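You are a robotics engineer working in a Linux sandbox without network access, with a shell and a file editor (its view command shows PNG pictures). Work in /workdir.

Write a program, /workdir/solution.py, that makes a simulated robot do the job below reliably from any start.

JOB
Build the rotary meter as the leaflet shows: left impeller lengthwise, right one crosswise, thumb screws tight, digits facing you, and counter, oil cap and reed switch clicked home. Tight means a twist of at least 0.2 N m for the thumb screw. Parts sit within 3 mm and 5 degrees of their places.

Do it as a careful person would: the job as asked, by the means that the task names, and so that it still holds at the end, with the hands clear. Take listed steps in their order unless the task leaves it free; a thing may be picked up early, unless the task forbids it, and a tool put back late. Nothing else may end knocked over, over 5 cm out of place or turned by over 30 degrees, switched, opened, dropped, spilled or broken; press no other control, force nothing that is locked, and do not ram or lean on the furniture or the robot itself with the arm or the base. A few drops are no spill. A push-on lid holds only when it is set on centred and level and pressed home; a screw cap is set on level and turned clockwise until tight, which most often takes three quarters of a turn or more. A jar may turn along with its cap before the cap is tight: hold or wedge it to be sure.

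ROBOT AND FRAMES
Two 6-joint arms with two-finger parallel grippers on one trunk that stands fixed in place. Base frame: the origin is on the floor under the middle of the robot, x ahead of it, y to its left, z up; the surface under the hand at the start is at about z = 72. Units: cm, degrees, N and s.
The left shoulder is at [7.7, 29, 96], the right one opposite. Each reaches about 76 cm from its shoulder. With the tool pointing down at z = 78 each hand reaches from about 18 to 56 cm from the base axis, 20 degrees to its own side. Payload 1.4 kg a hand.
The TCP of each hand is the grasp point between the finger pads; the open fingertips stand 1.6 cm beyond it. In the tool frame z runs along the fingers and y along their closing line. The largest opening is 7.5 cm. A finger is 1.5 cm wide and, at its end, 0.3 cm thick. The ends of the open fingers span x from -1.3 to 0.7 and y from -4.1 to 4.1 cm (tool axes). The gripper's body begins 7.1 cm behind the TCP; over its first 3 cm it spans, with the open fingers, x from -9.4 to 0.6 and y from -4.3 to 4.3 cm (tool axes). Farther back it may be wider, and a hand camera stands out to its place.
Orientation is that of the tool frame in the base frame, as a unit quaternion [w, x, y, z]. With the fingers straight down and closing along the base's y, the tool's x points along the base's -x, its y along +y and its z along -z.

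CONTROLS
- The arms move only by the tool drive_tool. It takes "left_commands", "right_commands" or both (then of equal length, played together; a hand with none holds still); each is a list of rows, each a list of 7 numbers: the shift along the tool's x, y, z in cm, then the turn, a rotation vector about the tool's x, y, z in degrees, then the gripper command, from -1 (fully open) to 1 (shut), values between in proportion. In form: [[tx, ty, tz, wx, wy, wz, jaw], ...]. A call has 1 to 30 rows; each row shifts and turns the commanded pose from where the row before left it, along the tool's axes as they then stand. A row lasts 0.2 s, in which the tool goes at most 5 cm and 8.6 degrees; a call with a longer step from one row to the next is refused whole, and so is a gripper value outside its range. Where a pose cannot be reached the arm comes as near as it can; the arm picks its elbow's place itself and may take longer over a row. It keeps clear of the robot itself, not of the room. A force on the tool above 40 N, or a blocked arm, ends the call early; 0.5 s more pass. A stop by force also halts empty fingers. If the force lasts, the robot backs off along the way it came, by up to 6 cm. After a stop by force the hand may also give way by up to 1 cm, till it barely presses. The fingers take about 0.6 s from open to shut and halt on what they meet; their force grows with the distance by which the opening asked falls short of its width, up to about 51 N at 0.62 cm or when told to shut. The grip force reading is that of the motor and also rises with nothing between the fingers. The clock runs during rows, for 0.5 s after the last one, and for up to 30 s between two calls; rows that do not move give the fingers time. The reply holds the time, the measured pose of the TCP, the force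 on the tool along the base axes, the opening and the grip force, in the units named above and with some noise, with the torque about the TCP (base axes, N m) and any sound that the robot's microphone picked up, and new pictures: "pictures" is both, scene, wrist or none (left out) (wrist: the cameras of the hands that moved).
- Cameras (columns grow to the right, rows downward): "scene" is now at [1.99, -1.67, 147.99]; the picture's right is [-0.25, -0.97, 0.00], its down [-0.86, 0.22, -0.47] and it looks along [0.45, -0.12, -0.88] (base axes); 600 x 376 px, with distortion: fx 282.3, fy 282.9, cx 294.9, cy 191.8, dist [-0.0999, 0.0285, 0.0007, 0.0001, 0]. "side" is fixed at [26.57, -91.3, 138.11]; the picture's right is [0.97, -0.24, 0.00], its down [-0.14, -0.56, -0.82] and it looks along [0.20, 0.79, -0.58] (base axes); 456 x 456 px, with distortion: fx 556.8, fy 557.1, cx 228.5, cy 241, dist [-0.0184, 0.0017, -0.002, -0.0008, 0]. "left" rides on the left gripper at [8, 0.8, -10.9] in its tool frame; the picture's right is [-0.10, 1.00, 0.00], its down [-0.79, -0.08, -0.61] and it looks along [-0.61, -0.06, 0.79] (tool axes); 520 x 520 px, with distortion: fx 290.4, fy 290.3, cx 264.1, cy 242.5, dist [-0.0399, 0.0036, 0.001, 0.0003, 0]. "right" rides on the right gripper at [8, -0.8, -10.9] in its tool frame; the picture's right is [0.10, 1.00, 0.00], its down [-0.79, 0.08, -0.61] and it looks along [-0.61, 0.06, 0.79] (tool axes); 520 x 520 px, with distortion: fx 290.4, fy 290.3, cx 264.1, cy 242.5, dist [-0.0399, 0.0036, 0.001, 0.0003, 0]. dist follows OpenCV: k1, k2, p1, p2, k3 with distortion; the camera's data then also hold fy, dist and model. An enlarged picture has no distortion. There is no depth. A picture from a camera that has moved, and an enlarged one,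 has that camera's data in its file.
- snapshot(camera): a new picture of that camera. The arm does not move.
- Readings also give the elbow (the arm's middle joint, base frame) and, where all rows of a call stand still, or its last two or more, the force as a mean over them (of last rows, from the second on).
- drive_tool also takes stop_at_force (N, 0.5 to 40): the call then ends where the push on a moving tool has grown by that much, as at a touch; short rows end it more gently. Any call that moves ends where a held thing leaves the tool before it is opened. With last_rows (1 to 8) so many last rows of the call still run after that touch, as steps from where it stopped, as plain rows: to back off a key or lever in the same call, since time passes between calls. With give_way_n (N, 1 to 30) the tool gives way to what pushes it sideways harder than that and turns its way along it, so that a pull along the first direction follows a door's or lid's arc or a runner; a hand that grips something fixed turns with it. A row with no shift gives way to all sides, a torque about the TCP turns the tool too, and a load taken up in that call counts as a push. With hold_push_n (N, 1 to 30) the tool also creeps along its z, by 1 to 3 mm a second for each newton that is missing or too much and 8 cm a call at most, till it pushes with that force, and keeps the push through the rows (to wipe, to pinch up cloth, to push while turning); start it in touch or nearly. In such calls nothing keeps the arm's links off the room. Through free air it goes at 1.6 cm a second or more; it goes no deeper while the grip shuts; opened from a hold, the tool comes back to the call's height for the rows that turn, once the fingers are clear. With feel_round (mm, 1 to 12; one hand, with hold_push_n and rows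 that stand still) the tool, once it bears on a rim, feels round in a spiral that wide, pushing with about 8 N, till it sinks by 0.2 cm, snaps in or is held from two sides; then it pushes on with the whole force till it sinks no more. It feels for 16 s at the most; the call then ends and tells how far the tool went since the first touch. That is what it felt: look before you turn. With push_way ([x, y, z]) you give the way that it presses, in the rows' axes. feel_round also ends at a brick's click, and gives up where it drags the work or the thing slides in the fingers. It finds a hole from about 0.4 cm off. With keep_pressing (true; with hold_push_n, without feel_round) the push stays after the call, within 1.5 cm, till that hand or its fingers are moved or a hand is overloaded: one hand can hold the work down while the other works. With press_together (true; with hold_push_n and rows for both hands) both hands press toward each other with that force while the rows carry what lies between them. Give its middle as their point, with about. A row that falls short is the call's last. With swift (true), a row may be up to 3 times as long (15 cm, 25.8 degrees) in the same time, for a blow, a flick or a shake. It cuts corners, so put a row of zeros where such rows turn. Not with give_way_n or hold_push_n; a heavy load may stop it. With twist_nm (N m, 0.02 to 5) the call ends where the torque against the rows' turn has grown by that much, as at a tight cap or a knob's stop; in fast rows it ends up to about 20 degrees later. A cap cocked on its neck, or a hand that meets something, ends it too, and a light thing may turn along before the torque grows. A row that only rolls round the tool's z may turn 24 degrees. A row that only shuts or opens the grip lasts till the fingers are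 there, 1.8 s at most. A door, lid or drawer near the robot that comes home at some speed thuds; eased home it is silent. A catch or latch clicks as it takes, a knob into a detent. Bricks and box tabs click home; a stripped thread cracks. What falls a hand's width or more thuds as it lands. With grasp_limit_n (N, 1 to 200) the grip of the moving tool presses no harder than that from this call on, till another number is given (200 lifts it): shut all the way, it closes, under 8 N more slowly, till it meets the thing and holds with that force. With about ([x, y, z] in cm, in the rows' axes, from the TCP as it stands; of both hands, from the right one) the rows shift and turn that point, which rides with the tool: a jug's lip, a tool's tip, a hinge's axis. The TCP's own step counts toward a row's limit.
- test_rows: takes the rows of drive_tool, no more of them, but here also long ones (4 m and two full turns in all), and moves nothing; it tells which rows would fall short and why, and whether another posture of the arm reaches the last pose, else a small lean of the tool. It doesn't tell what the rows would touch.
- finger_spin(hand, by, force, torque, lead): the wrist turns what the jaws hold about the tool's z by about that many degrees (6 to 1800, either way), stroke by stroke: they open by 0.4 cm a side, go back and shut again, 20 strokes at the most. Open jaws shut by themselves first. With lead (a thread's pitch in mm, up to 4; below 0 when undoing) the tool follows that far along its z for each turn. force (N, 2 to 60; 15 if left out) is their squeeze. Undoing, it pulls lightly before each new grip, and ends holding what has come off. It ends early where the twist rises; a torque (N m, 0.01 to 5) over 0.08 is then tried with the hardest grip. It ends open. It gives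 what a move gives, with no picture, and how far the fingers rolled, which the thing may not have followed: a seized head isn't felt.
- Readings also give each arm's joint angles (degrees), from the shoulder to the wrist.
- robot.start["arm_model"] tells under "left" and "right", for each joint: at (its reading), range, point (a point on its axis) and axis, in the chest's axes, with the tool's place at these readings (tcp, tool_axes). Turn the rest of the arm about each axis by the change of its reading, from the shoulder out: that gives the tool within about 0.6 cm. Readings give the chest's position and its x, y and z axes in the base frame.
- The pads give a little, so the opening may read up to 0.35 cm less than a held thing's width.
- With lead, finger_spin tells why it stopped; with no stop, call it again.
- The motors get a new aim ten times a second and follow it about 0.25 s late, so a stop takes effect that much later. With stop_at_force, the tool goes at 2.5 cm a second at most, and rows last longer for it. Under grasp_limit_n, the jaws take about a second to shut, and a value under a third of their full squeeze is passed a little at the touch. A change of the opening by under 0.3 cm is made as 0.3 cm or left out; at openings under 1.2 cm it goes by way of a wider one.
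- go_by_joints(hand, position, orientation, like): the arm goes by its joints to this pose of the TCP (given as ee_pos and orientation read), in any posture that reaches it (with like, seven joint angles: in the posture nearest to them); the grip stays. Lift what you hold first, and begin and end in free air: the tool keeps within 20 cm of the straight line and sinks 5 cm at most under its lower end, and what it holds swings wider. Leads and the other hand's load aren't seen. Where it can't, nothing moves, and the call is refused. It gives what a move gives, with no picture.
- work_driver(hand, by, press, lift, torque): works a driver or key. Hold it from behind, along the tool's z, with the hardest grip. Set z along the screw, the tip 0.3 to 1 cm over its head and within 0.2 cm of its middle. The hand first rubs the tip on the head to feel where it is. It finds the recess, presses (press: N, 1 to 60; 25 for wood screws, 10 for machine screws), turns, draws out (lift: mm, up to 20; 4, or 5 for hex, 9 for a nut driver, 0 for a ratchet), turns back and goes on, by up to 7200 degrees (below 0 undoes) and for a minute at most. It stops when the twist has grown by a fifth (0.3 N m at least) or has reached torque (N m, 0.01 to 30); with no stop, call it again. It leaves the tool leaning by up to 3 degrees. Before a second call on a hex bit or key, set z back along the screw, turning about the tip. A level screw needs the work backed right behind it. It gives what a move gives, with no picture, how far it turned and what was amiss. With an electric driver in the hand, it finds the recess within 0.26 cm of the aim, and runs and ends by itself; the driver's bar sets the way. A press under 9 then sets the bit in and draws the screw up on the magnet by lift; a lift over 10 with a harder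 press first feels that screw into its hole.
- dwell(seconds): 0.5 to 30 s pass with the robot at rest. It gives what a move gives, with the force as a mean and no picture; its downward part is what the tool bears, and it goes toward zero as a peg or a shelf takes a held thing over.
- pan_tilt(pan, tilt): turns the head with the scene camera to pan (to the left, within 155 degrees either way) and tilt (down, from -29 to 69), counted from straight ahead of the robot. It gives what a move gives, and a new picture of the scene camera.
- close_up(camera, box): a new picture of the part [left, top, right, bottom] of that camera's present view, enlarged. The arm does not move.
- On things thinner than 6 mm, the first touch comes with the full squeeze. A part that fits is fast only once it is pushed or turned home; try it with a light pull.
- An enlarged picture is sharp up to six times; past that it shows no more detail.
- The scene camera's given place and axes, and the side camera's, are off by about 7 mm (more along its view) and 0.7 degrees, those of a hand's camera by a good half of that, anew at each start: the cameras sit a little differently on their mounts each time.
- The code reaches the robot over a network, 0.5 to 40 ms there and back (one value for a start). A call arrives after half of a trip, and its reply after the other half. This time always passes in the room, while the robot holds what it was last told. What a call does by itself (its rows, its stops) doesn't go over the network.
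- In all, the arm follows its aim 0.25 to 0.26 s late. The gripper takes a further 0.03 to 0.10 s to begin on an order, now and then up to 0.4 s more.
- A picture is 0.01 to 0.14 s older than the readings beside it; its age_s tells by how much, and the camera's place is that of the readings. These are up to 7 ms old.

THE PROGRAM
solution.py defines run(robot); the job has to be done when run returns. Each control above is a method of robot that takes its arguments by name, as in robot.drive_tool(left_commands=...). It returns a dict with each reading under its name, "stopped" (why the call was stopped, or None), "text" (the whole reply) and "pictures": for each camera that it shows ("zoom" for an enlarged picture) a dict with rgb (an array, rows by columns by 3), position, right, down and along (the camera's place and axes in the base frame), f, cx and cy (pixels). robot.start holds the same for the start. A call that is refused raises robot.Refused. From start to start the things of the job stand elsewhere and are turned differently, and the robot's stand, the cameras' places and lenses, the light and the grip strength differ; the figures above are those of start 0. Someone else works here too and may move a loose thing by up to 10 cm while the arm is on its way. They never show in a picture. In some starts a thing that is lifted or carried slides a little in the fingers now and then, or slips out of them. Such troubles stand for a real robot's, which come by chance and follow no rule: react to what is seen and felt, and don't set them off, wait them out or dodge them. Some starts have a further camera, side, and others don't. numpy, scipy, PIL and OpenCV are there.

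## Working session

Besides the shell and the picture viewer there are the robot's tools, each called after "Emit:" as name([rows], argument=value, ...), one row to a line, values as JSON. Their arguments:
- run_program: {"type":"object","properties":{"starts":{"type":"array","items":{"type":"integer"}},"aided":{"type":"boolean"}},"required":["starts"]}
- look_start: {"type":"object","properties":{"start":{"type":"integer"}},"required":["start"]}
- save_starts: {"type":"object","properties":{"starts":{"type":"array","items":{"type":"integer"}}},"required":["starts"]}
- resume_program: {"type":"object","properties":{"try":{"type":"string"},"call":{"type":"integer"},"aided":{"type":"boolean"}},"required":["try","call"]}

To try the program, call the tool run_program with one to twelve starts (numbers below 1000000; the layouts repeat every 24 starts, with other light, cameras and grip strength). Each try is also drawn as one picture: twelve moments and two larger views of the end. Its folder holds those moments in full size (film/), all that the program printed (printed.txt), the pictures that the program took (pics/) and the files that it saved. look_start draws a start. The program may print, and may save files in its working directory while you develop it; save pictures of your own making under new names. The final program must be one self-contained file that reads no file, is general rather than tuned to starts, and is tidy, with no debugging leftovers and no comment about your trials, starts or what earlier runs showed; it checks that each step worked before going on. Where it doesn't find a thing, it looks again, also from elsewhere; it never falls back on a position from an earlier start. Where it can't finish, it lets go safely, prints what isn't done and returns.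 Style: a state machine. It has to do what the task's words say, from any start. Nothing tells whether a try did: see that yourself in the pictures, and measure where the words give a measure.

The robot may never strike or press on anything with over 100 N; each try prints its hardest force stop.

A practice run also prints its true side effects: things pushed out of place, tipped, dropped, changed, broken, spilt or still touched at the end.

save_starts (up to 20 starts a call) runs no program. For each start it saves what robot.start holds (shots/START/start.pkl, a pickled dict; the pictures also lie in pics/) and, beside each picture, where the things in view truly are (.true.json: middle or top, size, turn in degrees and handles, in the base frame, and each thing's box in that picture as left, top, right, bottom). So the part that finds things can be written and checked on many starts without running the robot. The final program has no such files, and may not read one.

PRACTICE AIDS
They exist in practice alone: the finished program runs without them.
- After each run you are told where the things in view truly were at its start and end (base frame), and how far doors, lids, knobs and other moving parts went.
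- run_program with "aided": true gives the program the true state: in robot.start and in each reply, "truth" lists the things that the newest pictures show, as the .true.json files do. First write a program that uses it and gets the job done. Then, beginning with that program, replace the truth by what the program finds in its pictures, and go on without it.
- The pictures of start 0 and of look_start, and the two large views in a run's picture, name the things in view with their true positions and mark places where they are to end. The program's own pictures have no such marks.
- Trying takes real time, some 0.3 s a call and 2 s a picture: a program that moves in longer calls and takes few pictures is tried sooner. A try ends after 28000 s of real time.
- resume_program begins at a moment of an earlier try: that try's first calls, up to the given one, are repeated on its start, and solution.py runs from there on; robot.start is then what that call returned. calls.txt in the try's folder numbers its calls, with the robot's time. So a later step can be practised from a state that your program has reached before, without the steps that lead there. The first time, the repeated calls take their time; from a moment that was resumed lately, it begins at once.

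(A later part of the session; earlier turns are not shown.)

```bash
cd /workdir; grep -v "^   #" runs/013_start0/out.txt | cut -c1-150 | head -120
```

```text
PLAN impeller cost 0.44 left pitch 30 h [0. 0. 7.] [-17.05  44.27  85.96  19.78   1.02  -1.77] [-44.82  53.9   67.87  28.3    2.19  -3.78]
PLAN impeller cost 0.50 left pitch 30 h [0. 0. 7.] [-22.32  56.32  62.56  38.12 -19.81  38.61] [-45.79  54.48  66.65  29.76   7.6  -13.35]
 view #22 t49 [0.23 0.43 0.08 1.61 2.54 0.72] F [-3.0, 0.4, -1.2] w 3.3  
 near #24 t51 [-0.05  0.19 -0.23  1.8   2.17  0.62] F [-2.2, 0.4, -0.8] w 1.99  
 down #26 t54 [-0.09  0.23 -0.46  1.19  0.69  0.73] F [1.5, -0.4, -0.8] w 1.99  
   arc [0.   0.07 0.01 1.04 0.23 0.67]
 dip #28 t56 [ 0.12  0.12  0.3   1.01 -0.12  0.78] F [1.3, 0.9, -0.4] w 1.99  
 shut #29 t57 [ 0.09  0.08  0.29  0.77 -0.01  0.67] F [-1.9, 0.3, -1.0] w 0.7  
 lift #30 t59  F [0.1, 0.1, -2.3] w 0.7  
   TRUTH impeller in body [-25.6   8.5   7.1] foot 2.3 yaw -65 tilt 1 belief [-25.47   8.61   6.93] yaw -65.1
   in hand [-0.19 -0.01 -0.22 -0.19  0.21 -0.09]
 hover #32 t64 [ 0.56 -0.45  0.51  0.02  0.06 -0.3 ] F [-1.2, 2.6, -2.0] w 0.7  
 low #34 t66 [ 0.44 -0.62  0.54 -1.12 -0.58 -0.13] F [-1.2, 1.0, -0.9] w 0.7  
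   arc [ 0.45 -0.54 -0.23 -0.9  -0.37  0.07]
   arc [-0.04 -0.06 -0.   -0.08  0.44  0.06]
   arc [-0.01 -0.06 -0.01 -0.1   0.42  0.08]
   TRUTH impeller in body [-1.6 -0.1 10.1] foot 5.3 yaw -90 tilt 1 belief [-1.61  0.02  9.98] yaw -90.1
 DIP #39 t70 [-0.05  0.09  0.62 -0.05  0.28  0.16] F [-3.05, 2.51, 0.0] w 0.7  
 in #40 t73 [-0.06  0.1  -0.08  0.33  0.02 -0.  ] F [-2.09, 1.36, 3.26] w 0.7  
   TRUTH impeller in body [-1.6  0.   5.7] foot 0.9 yaw -90 tilt 0 belief [-1.52  0.06  5.66] yaw -90.0
 press 5 #41 t75 [-0.11  0.26 -0.19  0.51  0.25  0.25] F [-1.69, 0.88, 7.15] w 0.7  
   TRUTH impeller in body [-1.6  0.   5.7] foot 0.9 yaw -90 tilt 0 belief [-1.37  0.09  5.77] yaw -90.3
 relax #42 t76 [ 0.    0.2  -0.06  0.3   0.09  0.16] F [-1.7, 0.7, 1.0] w 0.7  
 open #43 t77  F [0.0, 0.1, -0.3] w 1.69  
   TRUTH impeller in body [-1.6  0.   5.7] foot 0.9 yaw -90 tilt 0 belief [-1.64  0.03  5.61] yaw -90.7
PLAN impeller cost 0.69 left pitch 30 h [0. 0. 7.] [-26.94  51.81  71.97  26.77   5.94 -10.38] [-44.41  62.96  50.1   39.51 -12.7   22.98]
 view #46 t83 [-0.24  0.29 -0.31  1.79  3.53  0.25] F [-0.4, 0.7, 0.1] w 3.3  
 near #48 t85 [-0.    0.06 -0.41  1.6   1.83  0.15] F [-0.2, 0.8, 0.5] w 1.99  
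 down #50 t87 [-0.13  0.12 -0.69  0.96  0.69  0.23] F [-0.3, 0.4, 0.1] w 1.99  
   arc [ 0.01 -0.03 -0.01  0.68  0.09  0.15]
 dip #52 t89 [ 0.01 -0.03  0.02  0.68  0.07  0.16] F [-1.8, 0.5, -0.5] w 1.99  
 shut #53 t90 [ 0.01 -0.01  0.    0.67  0.1   0.18] F [-0.8, 0.8, 0.4] w 0.7  
 lift #54 t92  F [3.0, -1.4, -0.5] w 0.7  
   TRUTH impeller in body [-16.7   8.5   7.4] foot 2.6 yaw -125 tilt 1 belief [-16.66   8.63   7.26] yaw -124.9
   in hand [-0.03 -0.01 -0.   -0.1   0.27 -0.12]
 hover #56 t97 [0.3  0.07 0.29 0.5  0.43 0.3 ] F [5.0, -4.0, 0.4] w 0.7  
 low #58 t99 [ 0.58 -0.24  0.53 -0.9  -0.54  0.17] F [3.0, -2.7, -0.4] w 0.7  
   arc [ 0.44 -0.27 -0.16 -0.82 -0.24  0.01]
   arc [-0.08  0.22  0.07 -0.25  0.73 -0.04]
   arc [ 0.2  -0.3  -0.11 -1.18  0.36 -0.14]
   arc [ 0.22 -0.25 -0.11 -1.07  0.29 -0.19]
   arc [ 0.03 -0.04 -0.02 -0.71  0.58 -0.07]
   arc [-0.02 -0.1  -0.02 -0.73  0.7  -0.14]
   arc [-0.06 -0.02  0.01 -0.59  0.73 -0.09]
   arc [-0.08  0.01  0.02 -0.56  0.8  -0.1 ]
   TRUTH impeller in body [ 1.6  0.  10.1] foot 5.3 yaw -180 tilt 1 belief [ 1.69  0.07 10.01] yaw -179.9
 DIP #68 t108 [-0.05  0.16  0.08 -0.22  0.73  0.04] F [-5.64, 5.12, 2.11] w 0.7  
   TRUTH impeller in body [ 1.7 -0.1  9.7] foot 4.9 yaw 180 tilt 1 belief [ 1.74 -0.05  9.61] yaw 179.9
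 BLOCKED #69 t108 [ 0.01  0.12  0.17 -0.32  0.65  0.06] F [-5.64, 5.12, 2.11] w 0.7  
 low #70 t110 [ 0.09  0.06  0.53 -0.57  0.55 -0.04] F [2.0, -0.3, -1.2] w 0.7  
   arc [ 0.   -0.   -0.   -0.63  0.69 -0.05]
   TRUTH impeller in body [ 1.6 -0.1  9.9] foot 5.1 yaw -180 tilt 1 belief [ 1.64 -0.05  9.79] yaw -180.0
 DIP #73 t112 [ 0.12 -0.05  1.8  -1.22  0.03 -0.01] F [-4.03, 3.8, -0.23] w 0.7  
 in #74 t115 [-0.04  0.05 -0.04  0.39 -0.09  0.01] F [-5.23, 4.57, 2.95] w 0.7  
   TRUTH impeller in body [1.6 0.  5.7] foot 0.9 yaw 180 tilt 0 belief [1.62 0.05 5.62] yaw 180.0
 press 5 #75 t117 [-0.11  0.2  -0.16  0.49  0.27  0.17] F [0.8, -0.65, 8.42] w 0.7  
   TRUTH impeller in body [1.6 0.  5.7] foot 0.9 yaw 180 tilt 0 belief [1.77 0.09 5.73] yaw 179.8
 relax #76 t118 [ 0.05  0.19 -0.03  0.38  0.02  0.16] F [1.6, -0.8, 0.0] w 0.7  
 open #77 t118  F [-0.4, 0.6, -1.1] w 1.69  
   TRUTH impeller in body [1.6 0.  5.7] foot 0.9 yaw 180 tilt 0 belief [ 1.59 -0.02  5.57] yaw -179.9
PLAN dowel pin cost 0.37 left pitch 22 h [0.  0.  2.4] [-24.33  33.51 116.31  13.67  15.51 -42.07] [-40.21  62.41  51.19  44.21  -3.96   9.59]
PLAN dowel pin cost 0.31 right pitch 22 h [0.  0.  2.4] [49.73 61.15 63.73 33.81 -7.42 18.33] [ 31.8   47.79  78.1   39.93 -17.66  50.16]
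 view #82 t135 [ 0.17 -0.11 -0.27 -1.15  0.98 -0.32] F [-2.0, -3.6, -1.4] w 3.3  
   square [ 1.18  1.76 -0.14]
 near #85 t139 [-0.02 -0.18 -0.29 -0.56  0.5  -0.32] F [-3.4, -4.7, -0.8] w 1.99  
 down #87 t141 [ 0.1  -0.01 -0.25  0.19 -0.36 -0.01] F [-1.1, -2.1, -0.3] w 1.99  
   arc [ 0.11  0.1  -0.06  0.33 -0.46 -0.24]
   arc [ 0.09  0.03 -0.03  0.29 -0.27 -0.28]
   arc [-0.06 -0.14  0.06 -0.19 -0.07 -0.28]
   arc [-0.14 -0.06  0.06  0.09  0.23 -0.14]
   arc [-0.02  0.13 -0.04  0.47 -0.07 -0.12]
   arc [ 0.01 -0.08  0.02 -0.02 -0.19 -0.29]
 dip #94 t149 [-0.05 -0.13 -0.14 -0.17 -0.03 -0.28] F [-0.1, -0.1, -0.1] w 1.99  
 dip #95 t151 [ 0.03 -0.02  0.12  0.1  -0.27 -0.26] F [-1.4, -0.2, -0.5] w 1.99  
 shut #96 t152 [-0.04  0.    0.11  0.04 -0.23 -0.19] F [-1.3, -1.6, -0.7] w 0.68  
 lift #97 t154  F [0.3, -0.8, -1.5] w 0.68  
   TRUTH dowel pin in body [-20.7  -5.3   4. ] foot 2.2 yaw -90 tilt 1 belief [-20.82  -5.17   4.02] yaw -90.5
   in hand [-0.01  0.01 -0.14  0.46 -0.59  0.68]
 hover #99 t159 [-0.08 -0.05  0.02 -0.63  0.81  0.07] F [2.0, 1.1, -0.4] w 0.68  
 low #101 t161 [-0.32 -0.24 -0.18 -0.88  0.71 -0.03] F [-1.5, -0.8, -0.8] w 0.68  
   arc [-0.05 -0.1   0.04 -0.26 -0.2  -0.56]
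   arc [-0.09 -0.03  0.04 -0.07 -0.1  -0.5 ]
   arc [-0.05 -0.03  0.02 -0.13 -0.22 -0.49]
   arc [-0.04 -0.08  0.03 -0.19 -0.24 -0.53]
   arc [ 0.03 -0.02 -0.01  0.01 -0.36 -0.52]
   arc [ 0.03  0.04 -0.02  0.08 -0.37 -0.5 ]
   TRUTH dowel pin in body [-4.7  2.   8.5] foot 6.7 yaw -139 tilt 1 belief [-4.71  2.01  8.48] yaw -139.5
 DIP #109 t168 [ 0.06  0.02  1.03  0.25 -0.7  -0.42] F [-3.49, -1.97, 1.23] w 0.68  
 in #110 t169 [ 0.05  0.02  0.03  0.28 -0.74 -0.41] F [-3.45, -2.02, 3.38] w 0.68  
   TRUTH dowel pin in body [-4.6  1.8  6.5] foot 4.7 yaw -139 tilt 1 belief [-4.59  1.77  6.47] yaw -139.6
 press 10 #111 t171 [ 0.05 -0.24  0.05 -0.09 -0.69 -0.63] F [1.91, 1.26, 13.26] w 0.68  
   TRUTH dowel pin in body [-4.6  1.8  6.5] foot 4.7 yaw -140 tilt 1 belief [-4.84  1.77  6.45] yaw -139.4
 press 20 #112 t173 [ 0.27 -0.22  0.23 -0.08 -1.07 -0.71] F [0.64, 0.77, 21.97] w 0.68  
   TRUTH dowel pin in body [-4.6  1.8  6.5] foot 4.7 yaw -140 tilt 1 belief [-4.82  1.56  6.27] yaw -139.3
 relax #113 t174 [ 0.07 -0.09  0.07  0.14 -0.79 -0.51] F [-1.9, -0.8, 3.0] w 0.68  
 open #114 t176  F [-1.3, -1.3, -1.6] w 1.68  
   TRUTH dowel pin in body [-4.6  1.8  6.5] foot 4.7 yaw -140 tilt 0 belief [-4.59  1.79  6.48] yaw -139.8
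PLAN dowel pin cost 0.50 right pitch 30 h [0.  0.  2.4] [53.49 64.8  58.75 27.14 -6.7  11.74] [ 18.94  31.81 109.78   8.42   0.2   -0.37]
 view #117 t182 [ 0.03  0.26  0.13 -0.48  0.31  0.04] F [0.6, 0.5, -0.5] w 3.29  
 near #119 t184 [ 0.19  0.17  0.2   0.39 -0.02  0.87] F [-2.1, -2.9, -0.9] w 1.98  
 down #121 t186 [-0.06 -0.16 -0.47  0.06  0.72  0.86] F [0.4, -1.1, -0.4] w 1.98  
   arc [ 0.    0.06 -0.02  0.49  0.47  0.93]
 dip #123 t188 [-0.11  0.09 -0.34  0.24  0.61  1.03] F [1.5, 0.9, -0.6] w 1.98  
 dip #124 t190 [-0.02  0.1  -0.24  0.38  0.51  0.96] F [0.6, 0.7, 0.3] w 1.98  
 dip #125 t191 [-0.05  0.2  -0.06  0.51  0.41  1.04] F [1.0, 2.5, -1.4] w 1.98  
 shut #126 t192 [-0.06  0.17 -0.08  0.4   0.38  1.01] F [0.3, 1.6, -0.2] w 0.66  
 lift #127 t194  F [3.6, 4.5, -1.0] w 0.68  
   TRUTH dowel pin in body [-26.4  -5.1   4.4] foot 2.6 yaw -89 tilt 1 belief [-26.53  -5.02   4.49] yaw -88.5
   in hand [-0.02 -0.01  0.08 -0.66 -0.41 -1.08]
 hover #129 t200 [ 0.05  0.02  0.42 -0.36  0.44  0.09] F [2.5, 1.0, -2.1] w 0.68  
 low #131 t202 [ 0.15  0.08  0.67  0.4  -0.58  0.71] F [1.0, 0.2, -1.5] w 0.68  
   arc [ 0.1   0.   -0.04  0.19 -0.57  1.87]
   arc [-0.14  0.02  0.05  0.42 -0.06  2.01]
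   arc [ 0.04  0.07 -0.03  0.54 -0.37  1.98]
   arc [ 0.02  0.12 -0.02  0.56 -0.36  2.05]
   arc [ 0.04  0.05 -0.02  0.32 -0.44  1.94]
   arc [ 0.06  0.03 -0.03  0.31 -0.46  1.93]
   TRUTH dowel pin in body [4.7 1.7 7.7] foot 5.9 yaw -111 tilt 1 belief [4.63 1.75 7.72] yaw -111.9
 DIP #139 t210 [-0.   -0.    1.02  0.49 -0.71  1.91] F [-2.99, -0.89, 1.6] w 0.68  
 in #140 t211 [-0.03  0.03  0.06  0.52 -0.74  1.96] F [-3.76, -1.38, 3.52] w 0.68  
```

```bash
cd /workdir && wc -l src/*.py exp/*.py *.py
```

```text
    89 src/a_geom.py
    71 src/b_kin.py
   124 src/c_shape.py
   155 src/d_parts.py
   203 src/e_picture.py
   125 src/f_belief.py
   170 src/g_arm.py
   106 src/h_plan.py
   131 exp/cell0.py
    26 exp/e1.py
    25 exp/e2.py
    24 exp/e3.py
    20 exp/e4.py
    24 exp/e5.py
    12 exp/e6.py
    32 exp/simple.py
     7 build.py
    33 cal1.py
   106 dev.py
    17 devlog.py
    33 fing.py
    62 geo.py
    27 kin0.py
  1076 lib.py
    13 mont.py
    14 plot.py
     2 sh.py
  1239 solution.py
    13 tr.py
  3979 total
```

```bash
cd /workdir && cat src/a_geom.py src/b_kin.py src/c_shape.py src/d_parts.py
```

```text
import functools
import itertools

import cv2
import numpy as np
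from scipy.linalg import block_diag
from scipy.ndimage import maximum_filter1d
from scipy.spatial import ConvexHull
from scipy.spatial.transform import Rotation

DEG = np.pi / 180
UP = np.array([0.0, 0.0, 1.0])


# ---------------------------------------------------------------------------
# Poses: 4 x 4 matrices, lengths in cm, angles in radians
# ---------------------------------------------------------------------------

def pose(position=(0, 0, 0), rotation=None):
    result = np.eye(4)
    result[:3, 3] = position
    if rotation is not None:
        result[:3, :3] = rotation
    return result


def shift(x=0.0, y=0.0, z=0.0):
    return pose((x, y, z))


def turn(axis, angle):
    """Turn about the x, y or z axis; an array of angles gives an array of poses."""
    angle = np.asarray(angle, float)
    i, j = {"x": (1, 2), "y": (2, 0), "z": (0, 1)}[axis]
    result = np.tile(np.eye(4), angle.shape + (1, 1))
    result[..., i, i] = result[..., j, j] = np.cos(angle)
    result[..., j, i] = np.sin(angle)
    result[..., i, j] = -np.sin(angle)
    return result


def inverse(frame):
    return np.linalg.inv(frame)


def apply(frame, points):
    """Points given in a frame (or in each of several frames), in the outer frame."""
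    points = np.asarray(points, float)
    if points.ndim == 1:
        return frame[..., :3, :3] @ points + frame[..., :3, 3]
    return points @ np.swapaxes(frame[..., :3, :3], -1, -2) + frame[..., None, :3, 3]


def nudge(step):
    """The pose made of a shift step[:3] and a rotation vector step[3:]."""
    return pose(step[:3], cv2.Rodrigues(np.array(step[3:], float))[0])


def step_of(frame):
    """The reverse of nudge."""
    return np.r_[frame[:3, 3], Rotation.from_matrix(frame[:3, :3]).as_rotvec()]


def gap_between(start, end):
    """Shift and rotation vector from one pose to another, along the outer axes."""
    spin = Rotation.from_matrix(end[:3, :3] @ start[:3, :3].T).as_rotvec()
    return np.r_[end[:3, 3] - start[:3, 3], spin]


def length(vectors):
    return np.linalg.norm(vectors, axis=-1)


def unit(vectors):
    return vectors / np.maximum(length(vectors), 1e-12)[..., None]


def wrap(angle, period=2 * np.pi):
    return (angle + period / 2) % period - period / 2


def yaw_of(frame):
    return np.arctan2(frame[1, 0], frame[0, 0])


def tilt_of(frame):
    return np.arccos(np.clip(frame[2, 2], -1, 1))


# ---------------------------------------------------------------------------
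# Kinematics of one arm
# ---------------------------------------------------------------------------

class Linkage:
    """Joints: swing, shoulder, elbow, wrist pitch, wrist yaw, roll; alike for both arms."""

    SHOULDER, UPPER, FORE, FORE_SIDE, WRIST, HAND, CRANK = 2.0, 26.4, 24.5, 6.0, 7.39, 16.64, 4.4
    TOOL = pose((HAND, 0, -CRANK), [[0, 0, 1], [0, 1, 0], [-1, 0, 0]])
    LOW = np.array([-140, -80, 24, -84, -82, -113]) * DEG
    HIGH = np.array([140, 110, 165, 84, 82, 113]) * DEG

    def __init__(self, start, side):
        chest = pose(start["chest position"], np.array(start["chest axes"]).T)
        points = apply(chest, start["arm_model"][side]["point"])
        self.base = np.r_[points[0, :2], points[1, 2]]
        self.mirror = 1 if side == "right" else -1

    def from_reading(self, angles):
        swing, shoulder, _, elbow, pitch, yaw, roll = angles
        return np.array([self.mirror * swing, shoulder, elbow, pitch,
                         self.mirror * (90 - yaw), self.mirror * roll]) * DEG

    def frames(self, q):
        """The frame after each joint, and that of the tool."""
        q = np.moveaxis(np.asarray(q), -1, 0)
        links = (pose(self.base) @ turn("z", q[0]),
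                 shift(self.SHOULDER) @ turn("y", q[1]),
                 shift(z=self.UPPER) @ turn("y", q[2] - np.pi / 2),
                 shift(self.FORE, 0, self.FORE_SIDE) @ turn("y", q[3]),
                 shift(self.WRIST) @ turn("z", q[4]),
                 turn("x", q[5]),
                 self.TOOL)
        return list(itertools.accumulate(links, np.matmul))

    def tool(self, q):
        return self.frames(q)[-1]

    def jacobian(self, q, point=(0, 0, 0)):
        """Shift of a point of the tool and turn of the tool per radian of each joint."""
        frames = self.frames(q)
        axes = np.array([frame[:3, k] for frame, k in zip(frames, (2, 1, 1, 1, 2, 0))])
        levers = apply(frames[-1], point) - np.array([frame[:3, 3] for frame in frames[:6]])
        return np.vstack([np.cross(axes, levers).T, axes.T])

    def joints(self, tool):
        """Joint angles for one or many tool poses; what is too far is met in height only."""
        hand = tool @ inverse(self.TOOL)
        wrist = hand[..., :3, 3] - self.base
        swing = np.arctan2(wrist[..., 1], wrist[..., 0])
        local = turn("z", -swing) @ hand
        yaw = np.arcsin(np.clip(local[..., 1, 0], -1, 1))
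        dip = np.arctan2(-local[..., 2, 0], local[..., 0, 0])
        roll = np.arctan2(-local[..., 1, 2], local[..., 1, 1])
        out = np.hypot(wrist[..., 0], wrist[..., 1]) - self.SHOULDER - self.WRIST * np.cos(dip)
        up = wrist[..., 2] + self.WRIST * np.sin(dip)
        fore = np.hypot(self.FORE, self.FORE_SIDE)
        least_bend = self.LOW[2] - 1e-4 - np.arctan2(self.FORE_SIDE, self.FORE)
        longest = self.UPPER ** 2 + fore ** 2 + 2 * self.UPPER * fore * np.cos(least_bend)
        out = np.minimum(out, np.sqrt(np.maximum(longest - up ** 2, 0)))
        bend = np.arccos(np.clip((out ** 2 + up ** 2 - self.UPPER ** 2 - fore ** 2)
                                 / (2 * self.UPPER * fore), -1, 1))
        shoulder = np.arctan2(out, up) - np.arctan2(fore * np.sin(bend), self.UPPER + fore * np.cos(bend))
        elbow = bend + np.arctan2(self.FORE_SIDE, self.FORE)
        return np.stack([swing, shoulder, elbow, dip + np.pi / 2 - shoulder - elbow, yaw, roll], -1)

    def margin(self, q):
        """How far the joints are from the nearest end of their working range."""
        return np.minimum(q - self.LOW, self.HIGH - q).min(-1)


# ---------------------------------------------------------------------------
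# Shapes: edges to match in pictures, convex solids that hide things, skin points to keep clear of
# ---------------------------------------------------------------------------

def arc(radius, x=0.0, y=0.0, start=0.0, end=360.0, count=36):
    angles = np.linspace(start, end, count, endpoint=abs(end - start) < 360) * DEG
    return np.c_[x + radius * np.cos(angles), y + radius * np.sin(angles)]


def oblong(size_x, size_y, radius=0.01, x=0.0, y=0.0):
    """A rectangle with rounded corners, anticlockwise."""
    corners = ((1, 1), (-1, 1), (-1, -1), (1, -1))
    return np.vstack([arc(radius, x + i * (size_x / 2 - radius), y + j * (size_y / 2 - radius),
                          90 * k, 90 * k + 90, 6) for k, (i, j) in enumerate(corners)])


def at_height(outline, z):
    return np.c_[outline, np.full(len(outline), float(z))]


def along(line, spacing, closed=True):
    """Evenly spaced points of a polyline, and its direction at each."""
    line = np.vstack([line, line[:1]]) if closed else np.asarray(line, float)
    legs = np.diff(line, axis=0)
    run = np.r_[0, np.cumsum(length(legs))]
    count = max(16 if closed else 1, round(run[-1] / spacing))
    marks = (np.arange(count) + 0.5) * run[-1] / count
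    leg = np.searchsorted(run, marks) - 1
    return line[leg] + unit(legs[leg]) * (marks - run[leg])[:, None], unit(legs[leg])


class Shape:
    def __init__(self, spacing=0.2):
        self.spacing = spacing
        self.edges = np.zeros((0, 4, 3))    # point, direction, normals of the two faces that meet there
        self.sharp = np.zeros(0, bool)      # the other edges show only where they are the outline
        self.solids = []                    # the bounding planes of each convex piece
        self.corners = np.zeros((0, 3))
        self.skin = np.zeros((0, 3))

    def _add_edges(self, points, directions, first, second, sharp=True):
        rows = np.stack(np.broadcast_arrays(points, directions, first, second), 1)
        self.edges = np.vstack([self.edges, rows])
        self.sharp = np.r_[self.sharp, np.full(len(rows), sharp)]

    def solid(self, corners):
        hull = ConvexHull(corners)
        self.solids.append(np.unique(hull.equations.round(4), axis=0))
        self.corners = np.vstack([self.corners, hull.points[hull.vertices]])
        return self

    def block(self, outline, bottom, top, frame=np.eye(4)):
        """A convex prism that takes up room but has no edges to match."""
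        rim = along(outline, 2 * self.spacing)[0]
        levels = np.linspace(bottom, top, 2 + int((top - bottom) / (4 * self.spacing)))
        middle = rim.mean(0)
        rings = 1 + int(length(rim - middle).min() / (4 * self.spacing))
        lid = [at_height(middle + (rim[::2] - middle) * k / rings, top) for k in range(1, rings)]
        self.skin = np.vstack([self.skin, apply(frame, np.vstack([at_height(rim, z) for z in levels] + lid))])
        return self.solid(apply(frame, np.vstack([at_height(outline[::2], z) for z in (bottom, top)])))

    def wall(self, outline, bottom, top, frame=np.eye(4), rims=(True, True)):
        """The edges of a prism: its lower and upper rim and the lines along its side."""
        def outward(directions):
            return np.cross(directions, UP) @ frame[:3, :3].T

        for z, facing, wanted in zip((bottom, top), (-1, 1), rims):
            if wanted:
                points, directions = along(at_height(outline, z), self.spacing)
                self._add_edges(apply(frame, points), directions @ frame[:3, :3].T,
                                outward(directions), facing * frame[:3, 2])
        sides = outward(unit(at_height(np.roll(outline, -1, 0) - outline, 0)))
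        heights = along([[bottom], [top]], self.spacing, closed=False)[0][:, 0]
        for z in heights:
            self._add_edges(apply(frame, at_height(outline, z)), frame[:3, 2],
                            sides, np.roll(sides, 1, 0), sharp=False)
        return self

    def prism(self, outline, bottom, top, frame=np.eye(4), rims=(True, True)):
        return self.block(outline, bottom, top, frame).wall(outline, bottom, top, frame, rims)

    def mark(self, outline, z, frame=np.eye(4), facing=1):
        """A closed line on a flat face: the rim of a hole, or a change of colour."""
        points, directions = along(apply(frame, at_height(outline, z)), self.spacing)
        self._add_edges(points, directions, facing * frame[:3, 2], facing * frame[:3, 2])
        return self

    def loft(self, sections):
        """A solid through a row of cross-sections, of which only the outline is matched."""
        for k, (near, far) in enumerate(zip(sections, sections[1:])):
            self.solid(np.vstack([near, far]))
            faces = unit(np.cross(np.roll(near, -1, 0) - near, far - near))
            faces *= np.sign(((near - near.mean(0)) * faces).sum(1))[:, None]
            for i, face in enumerate(faces):
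                self._add_edges(*along([near[i], far[i]], self.spacing, False), face, faces[i - 1], False)
                if k == 0:
                    end = unit(near.mean(0) - far.mean(0)) * [0, 0, 1]
                    self._add_edges(*along([near[i - 1], near[i]], self.spacing / 2, False), faces[i - 1], end, False)
        return self

    def facing_edges(self, eye):
        """Points and directions of the edges that are turned towards an eye."""
        first, second = np.einsum("nkj,nj->kn", self.edges[:, 2:], unit(eye - self.edges[:, 0])) > 0
        shown = np.where(self.sharp, first | second, first != second)
        return self.edges[shown, 0], self.edges[shown, 1]

    def hides(self, eye, points, grown):
        """Which points lie in or behind this shape, grown by a margin, as seen from an eye."""
        hidden = np.zeros(len(points), bool)
        for planes in self.solids:
            outside = planes[:, :3] @ eye + planes[:, 3] - grown
            slope = (points - eye) @ planes[:, :3].T
            cut = -outside / np.where(abs(slope) < 1e-9, 1e-9, slope)
            enters = np.where(slope <= -1e-9, cut, 0).max(1, initial=0)
            leaves = np.where(slope > -1e-9, cut, 1).min(1, initial=1)
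            hidden |= enters < leaves
        return hidden

    def visible_edges(self, eye):
        points, directions = self.facing_edges(eye)
        shown = ~self.hides(eye, points, -0.03)
        return points[shown], directions[shown]


# ---------------------------------------------------------------------------
# The meter and the hand. A part's frame lies in the middle of its foot: x right, y back, z up.
# ---------------------------------------------------------------------------

TABLE = 72.0
FRONT = turn("x", np.pi / 2)
BODY_TOP, PLATE_TOP, COVER_TOP, RACK_TOP = 5.9, 7.3, 11.3, 1.6
CASE = oblong(12.8, 5.9, 0.45)
SHAFTS = ((-1.6, 0.0), (1.6, 0.0))
DOWEL_HOLES = ((-4.6, 1.8), (4.6, 1.8))
SCREW_HOLES = ((-5.3, -0.4), (5.3, -0.4))
BOSS, NIPPLE, REED_HOLE = (-1.6, 0.0), (2.5, 1.3), (0.0, 0.6)
TEETH = 32


class Kind:
    """A kind of part.

    grips: (width, heights, directions) where the fingers may close on it; no directions means any.
    folds: how often it looks alike in one turn about its axis; 0 for a round part.
    spins: turns about its axis to try when matching it, for details that repeat.
    """

    def __init__(self, name, shape, grips=(), folds=0, spins=(0,)):
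        self.name, self.shape, self.grips, self.folds, self.spins = name, shape, grips, folds, spins
        self.height = shape.corners[:, 2].max()


def drilled(shape, z, *patterns):
    for radius, places in patterns:
        for place in places:
            shape.mark(arc(radius, *place), z)
    return shape


def body_shape():
    shape = Shape(0.25).prism(CASE, 0.1, BODY_TOP).prism(oblong(16.7, 10.93), 0, 0.1, rims=(False, True))
    meet = np.arccos(1.6 / 2.41) / DEG
    chamber = arc(2.41, 1.6, 0, meet - 180, 180 - meet, 60)[:-1]
    shape.mark(np.vstack([chamber, -chamber]), BODY_TOP)
    drilled(shape, BODY_TOP, (0.31, SCREW_HOLES), (0.39, DOWEL_HOLES))
    drilled(shape, 0.15, (0.58, itertools.product((-7.78, 7.78), (-4.8, 4.8))))
    for x in (-4.18, 4.18):
        shape.mark(oblong(2.9, 2.3, x=x, y=3.24), 2.95, FRONT)
    port = arc(2.0, 0, 3.13)
    return shape.prism(port, -5.17, 5.17, FRONT, rims=(False, False)).mark(arc(1.49, 0, 3.13), 5.17, FRONT)


def impeller_shape():
    roll = np.exp(1j * np.linspace(0, np.pi / 2, 20, endpoint=False))
    lobe, waist = 5 * roll - roll ** 5, 1j * (3 * roll + roll ** -3)[::2]
    cycloid = np.r_[lobe, waist, -lobe, -waist] * 0.387 * np.exp(-1j * np.pi / 4)
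    outline = np.c_[cycloid.real, cycloid.imag]
    shape = Shape(0.12).wall(outline - 0.028 * unit(outline), 0.8, 4.87).block(oblong(2.4, 1.5), 0.8, 4.87)
    shape.block(arc(1.1, -1.2), 0.8, 4.87).block(arc(1.1, 1.2), 0.8, 4.87)
    return shape.prism(arc(0.39), 4.87, 9.35).mark(arc(0.25), 9.5).prism(arc(0.39), 0, 0.8, rims=(False, False))


def dowel_shape():
    return Shape(0.1).prism(arc(0.4), 0.15, 3.45).block(arc(0.25), 0, 3.6).mark(arc(0.25), 3.6)


def ring_shape(height, *radii):
    return drilled(Shape(0.1).prism(arc(1.1), 0, height), height, *((r, [(0, 0)]) for r in radii))


def gear_shape():
    angles = (np.arange(TEETH)[:, None] + [-0.4, -0.14, 0.14, 0.4]).ravel() * 2 * np.pi / TEETH
    teeth = np.tile([1.38, 1.55, 1.55, 1.38], TEETH)[:, None] * np.c_[np.cos(angles), np.sin(angles)]
    return Shape(0.08).block(arc(1.55), 0, 0.83).mark(teeth, 0.83).prism(arc(0.74), 0.83, 1.4).mark(arc(0.41), 1.4)


def plate_shape():
    return drilled(Shape().prism(CASE, 0, 1.4), 1.4, (1.14, SHAFTS), (0.36, SCREW_HOLES), (0.43, DOWEL_HOLES))


def cover_shape():
    shape = Shape().prism(CASE, 0, 4).prism(arc(0.9, *BOSS), 4, 4.8).prism(arc(0.5, *NIPPLE), 4, 4.9)
    return drilled(shape, 4, (0.33, SCREW_HOLES))


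def screw_shape():
    shape = Shape(0.1).prism(arc(1.18), 6.8, 8.2).mark(arc(1.02), 8.3)
    return shape.prism(arc(0.5), 6.2, 6.8, rims=(True, False)).prism(arc(0.29), 0, 6.2, rims=(False, False))


def counter_shape():
    shape = Shape(0.15).prism(oblong(4.6, 4.0, 0.36), 0, 3.6).mark(arc(0.37, *REED_HOLE), 3.6)
    return shape.mark(oblong(3.7, 1.4, y=2.3), 2.0, FRONT)


def reed_shape():
    shape = Shape(0.1).prism(arc(0.73), 1.4, 3.4).prism(arc(0.39), 3.4, 4.0)
    return shape.prism(arc(0.38), 0, 1.4, rims=(True, False))


def rack_shape():
    return Shape(0.4).prism(oblong(16, 18.9, 0.6, -21, 2.25), 0, RACK_TOP)


ACROSS = (0, 180)
BODY = Kind("body", body_shape(), folds=1)
RACK = Kind("rack", rack_shape(), folds=1)
IMPELLER = Kind("impeller", impeller_shape(), [(0.78, (7.0, 8.2), None)], folds=2)
DOWEL = Kind("dowel pin", dowel_shape(), [(0.8, (2.4, 2.7), None)])
PLATE = Kind("head plate", plate_shape(), [(5.9, (0.8, 1.0, 1.15), ACROSS)], folds=1)
BEARING = Kind("ball bearing", ring_shape(1.1, 0.87, 0.62, 0.41), [(2.2, (0.8, 0.95, 1.1), None)])
GEAR = Kind("timing gear", gear_shape(), [(3.1, (0.7, 0.85, 1.0), None)], spins=np.arange(-1, 2) * 2 * np.pi / TEETH / 3)
MAGNET = Kind("magnet coupling", ring_shape(1.2, 0.93, 0.62, 0.41), [(2.2, (0.8, 0.95, 1.1), None)])
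COVER = Kind("gear cover", cover_shape(), [(5.9, (2.0, 3.0), ACROSS)], folds=1)
SCREW = Kind("thumb screw", screw_shape(), [(2.36, (7.45,), None)])
COUNTER = Kind("counter", counter_shape(), [(4.0, (2.0, 2.8), ACROSS), (4.6, (2.0, 2.8), (90, 270))], folds=1)
CAP = Kind("oil cap", Shape(0.1).prism(arc(0.9), 0, 1.68).mark(arc(0.78), 1.8), [(1.8, (0.9, 1.2), None)])
REED = Kind("reed switch", reed_shape(), [(1.46, (2.4, 2.8), None)])

WIDEST = 7.5
PINCH = np.array([0.0, 0.0, 1.0])       # the point between the pads, in the tool's frame, that takes a part
FINGER = np.array([                     # cross-sections of a finger: z, back edge, inner face, outer face
    (1.6, -0.51, 0.0, 0.285), (-1.06, -2.82, 0.06, 0.77), (-2.8, -4.42, 0.2, 1.47),
    (-4.3, -6.5, 0.2, 2.1), (-5.0, -9.4, 0.2, 2.3), (-7.1, -9.4, 0.2, 2.3)])
FINGER_FRONT = 0.645


def fingers_shape(width):
    shape = Shape(0.12)
    for side in (-1, 1):
        sections = [np.array([(x, side * (width / 2 + y), z) for x, y in
                              ((FINGER_FRONT, inner), (FINGER_FRONT, outer), (back, outer), (back, inner))])
                    for z, back, inner, outer in FINGER]
        shape.loft(sections[:3]).solid(np.vstack(sections[2:]))
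    return shape


def hand_distance(points, width):
    """About how far points in the tool's frame lie from the fingers, and from the rest of the hand."""
    x, y, z = np.moveaxis(points, -1, 0)
    depth, back, _, outer = FINGER[::-1].T
    aside = abs(y) - width / 2
    fingers = np.maximum.reduce([x - FINGER_FRONT, 0.75 * (np.interp(z, depth, back) - x), z - depth[-1],
                                 depth[0] - z, -aside, aside - np.interp(z, depth, outer)])
    rails = np.maximum.reduce([abs(x + 4.4) - 5.0, abs(y) - 4.3, abs(z + 8.0) - 1.2])
    motor = np.maximum(np.hypot(x + 4.4, y) - 2.9, z + 8.0)
    camera = np.maximum.reduce([abs(x - 4.0) - 6.0, abs(y) - 2.3, abs(z + 11.2) - 2.0])
    return fingers, np.minimum.reduce([rails, motor, camera])


def hand_corners(width):
    """The outermost points of the fingertips, and of the rest of the hand, in the tool's frame."""
    fingers = [(x, side * (width / 2 + outer), z) for z, back, _, outer in FINGER
               for x in (FINGER_FRONT, back) for side in (-1, 1)]
    rest = [*itertools.product((-9.4, 0.6), (-4.3, 4.3), (-7.0,)),
            *itertools.product((8.0,), (-2.3, 2.3), (-9.2,)), *itertools.product((10.0,), (-2.3, 2.3), (-11.2,))]
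    return np.array(fingers[:4]), np.array(fingers[4:] + rest)
```

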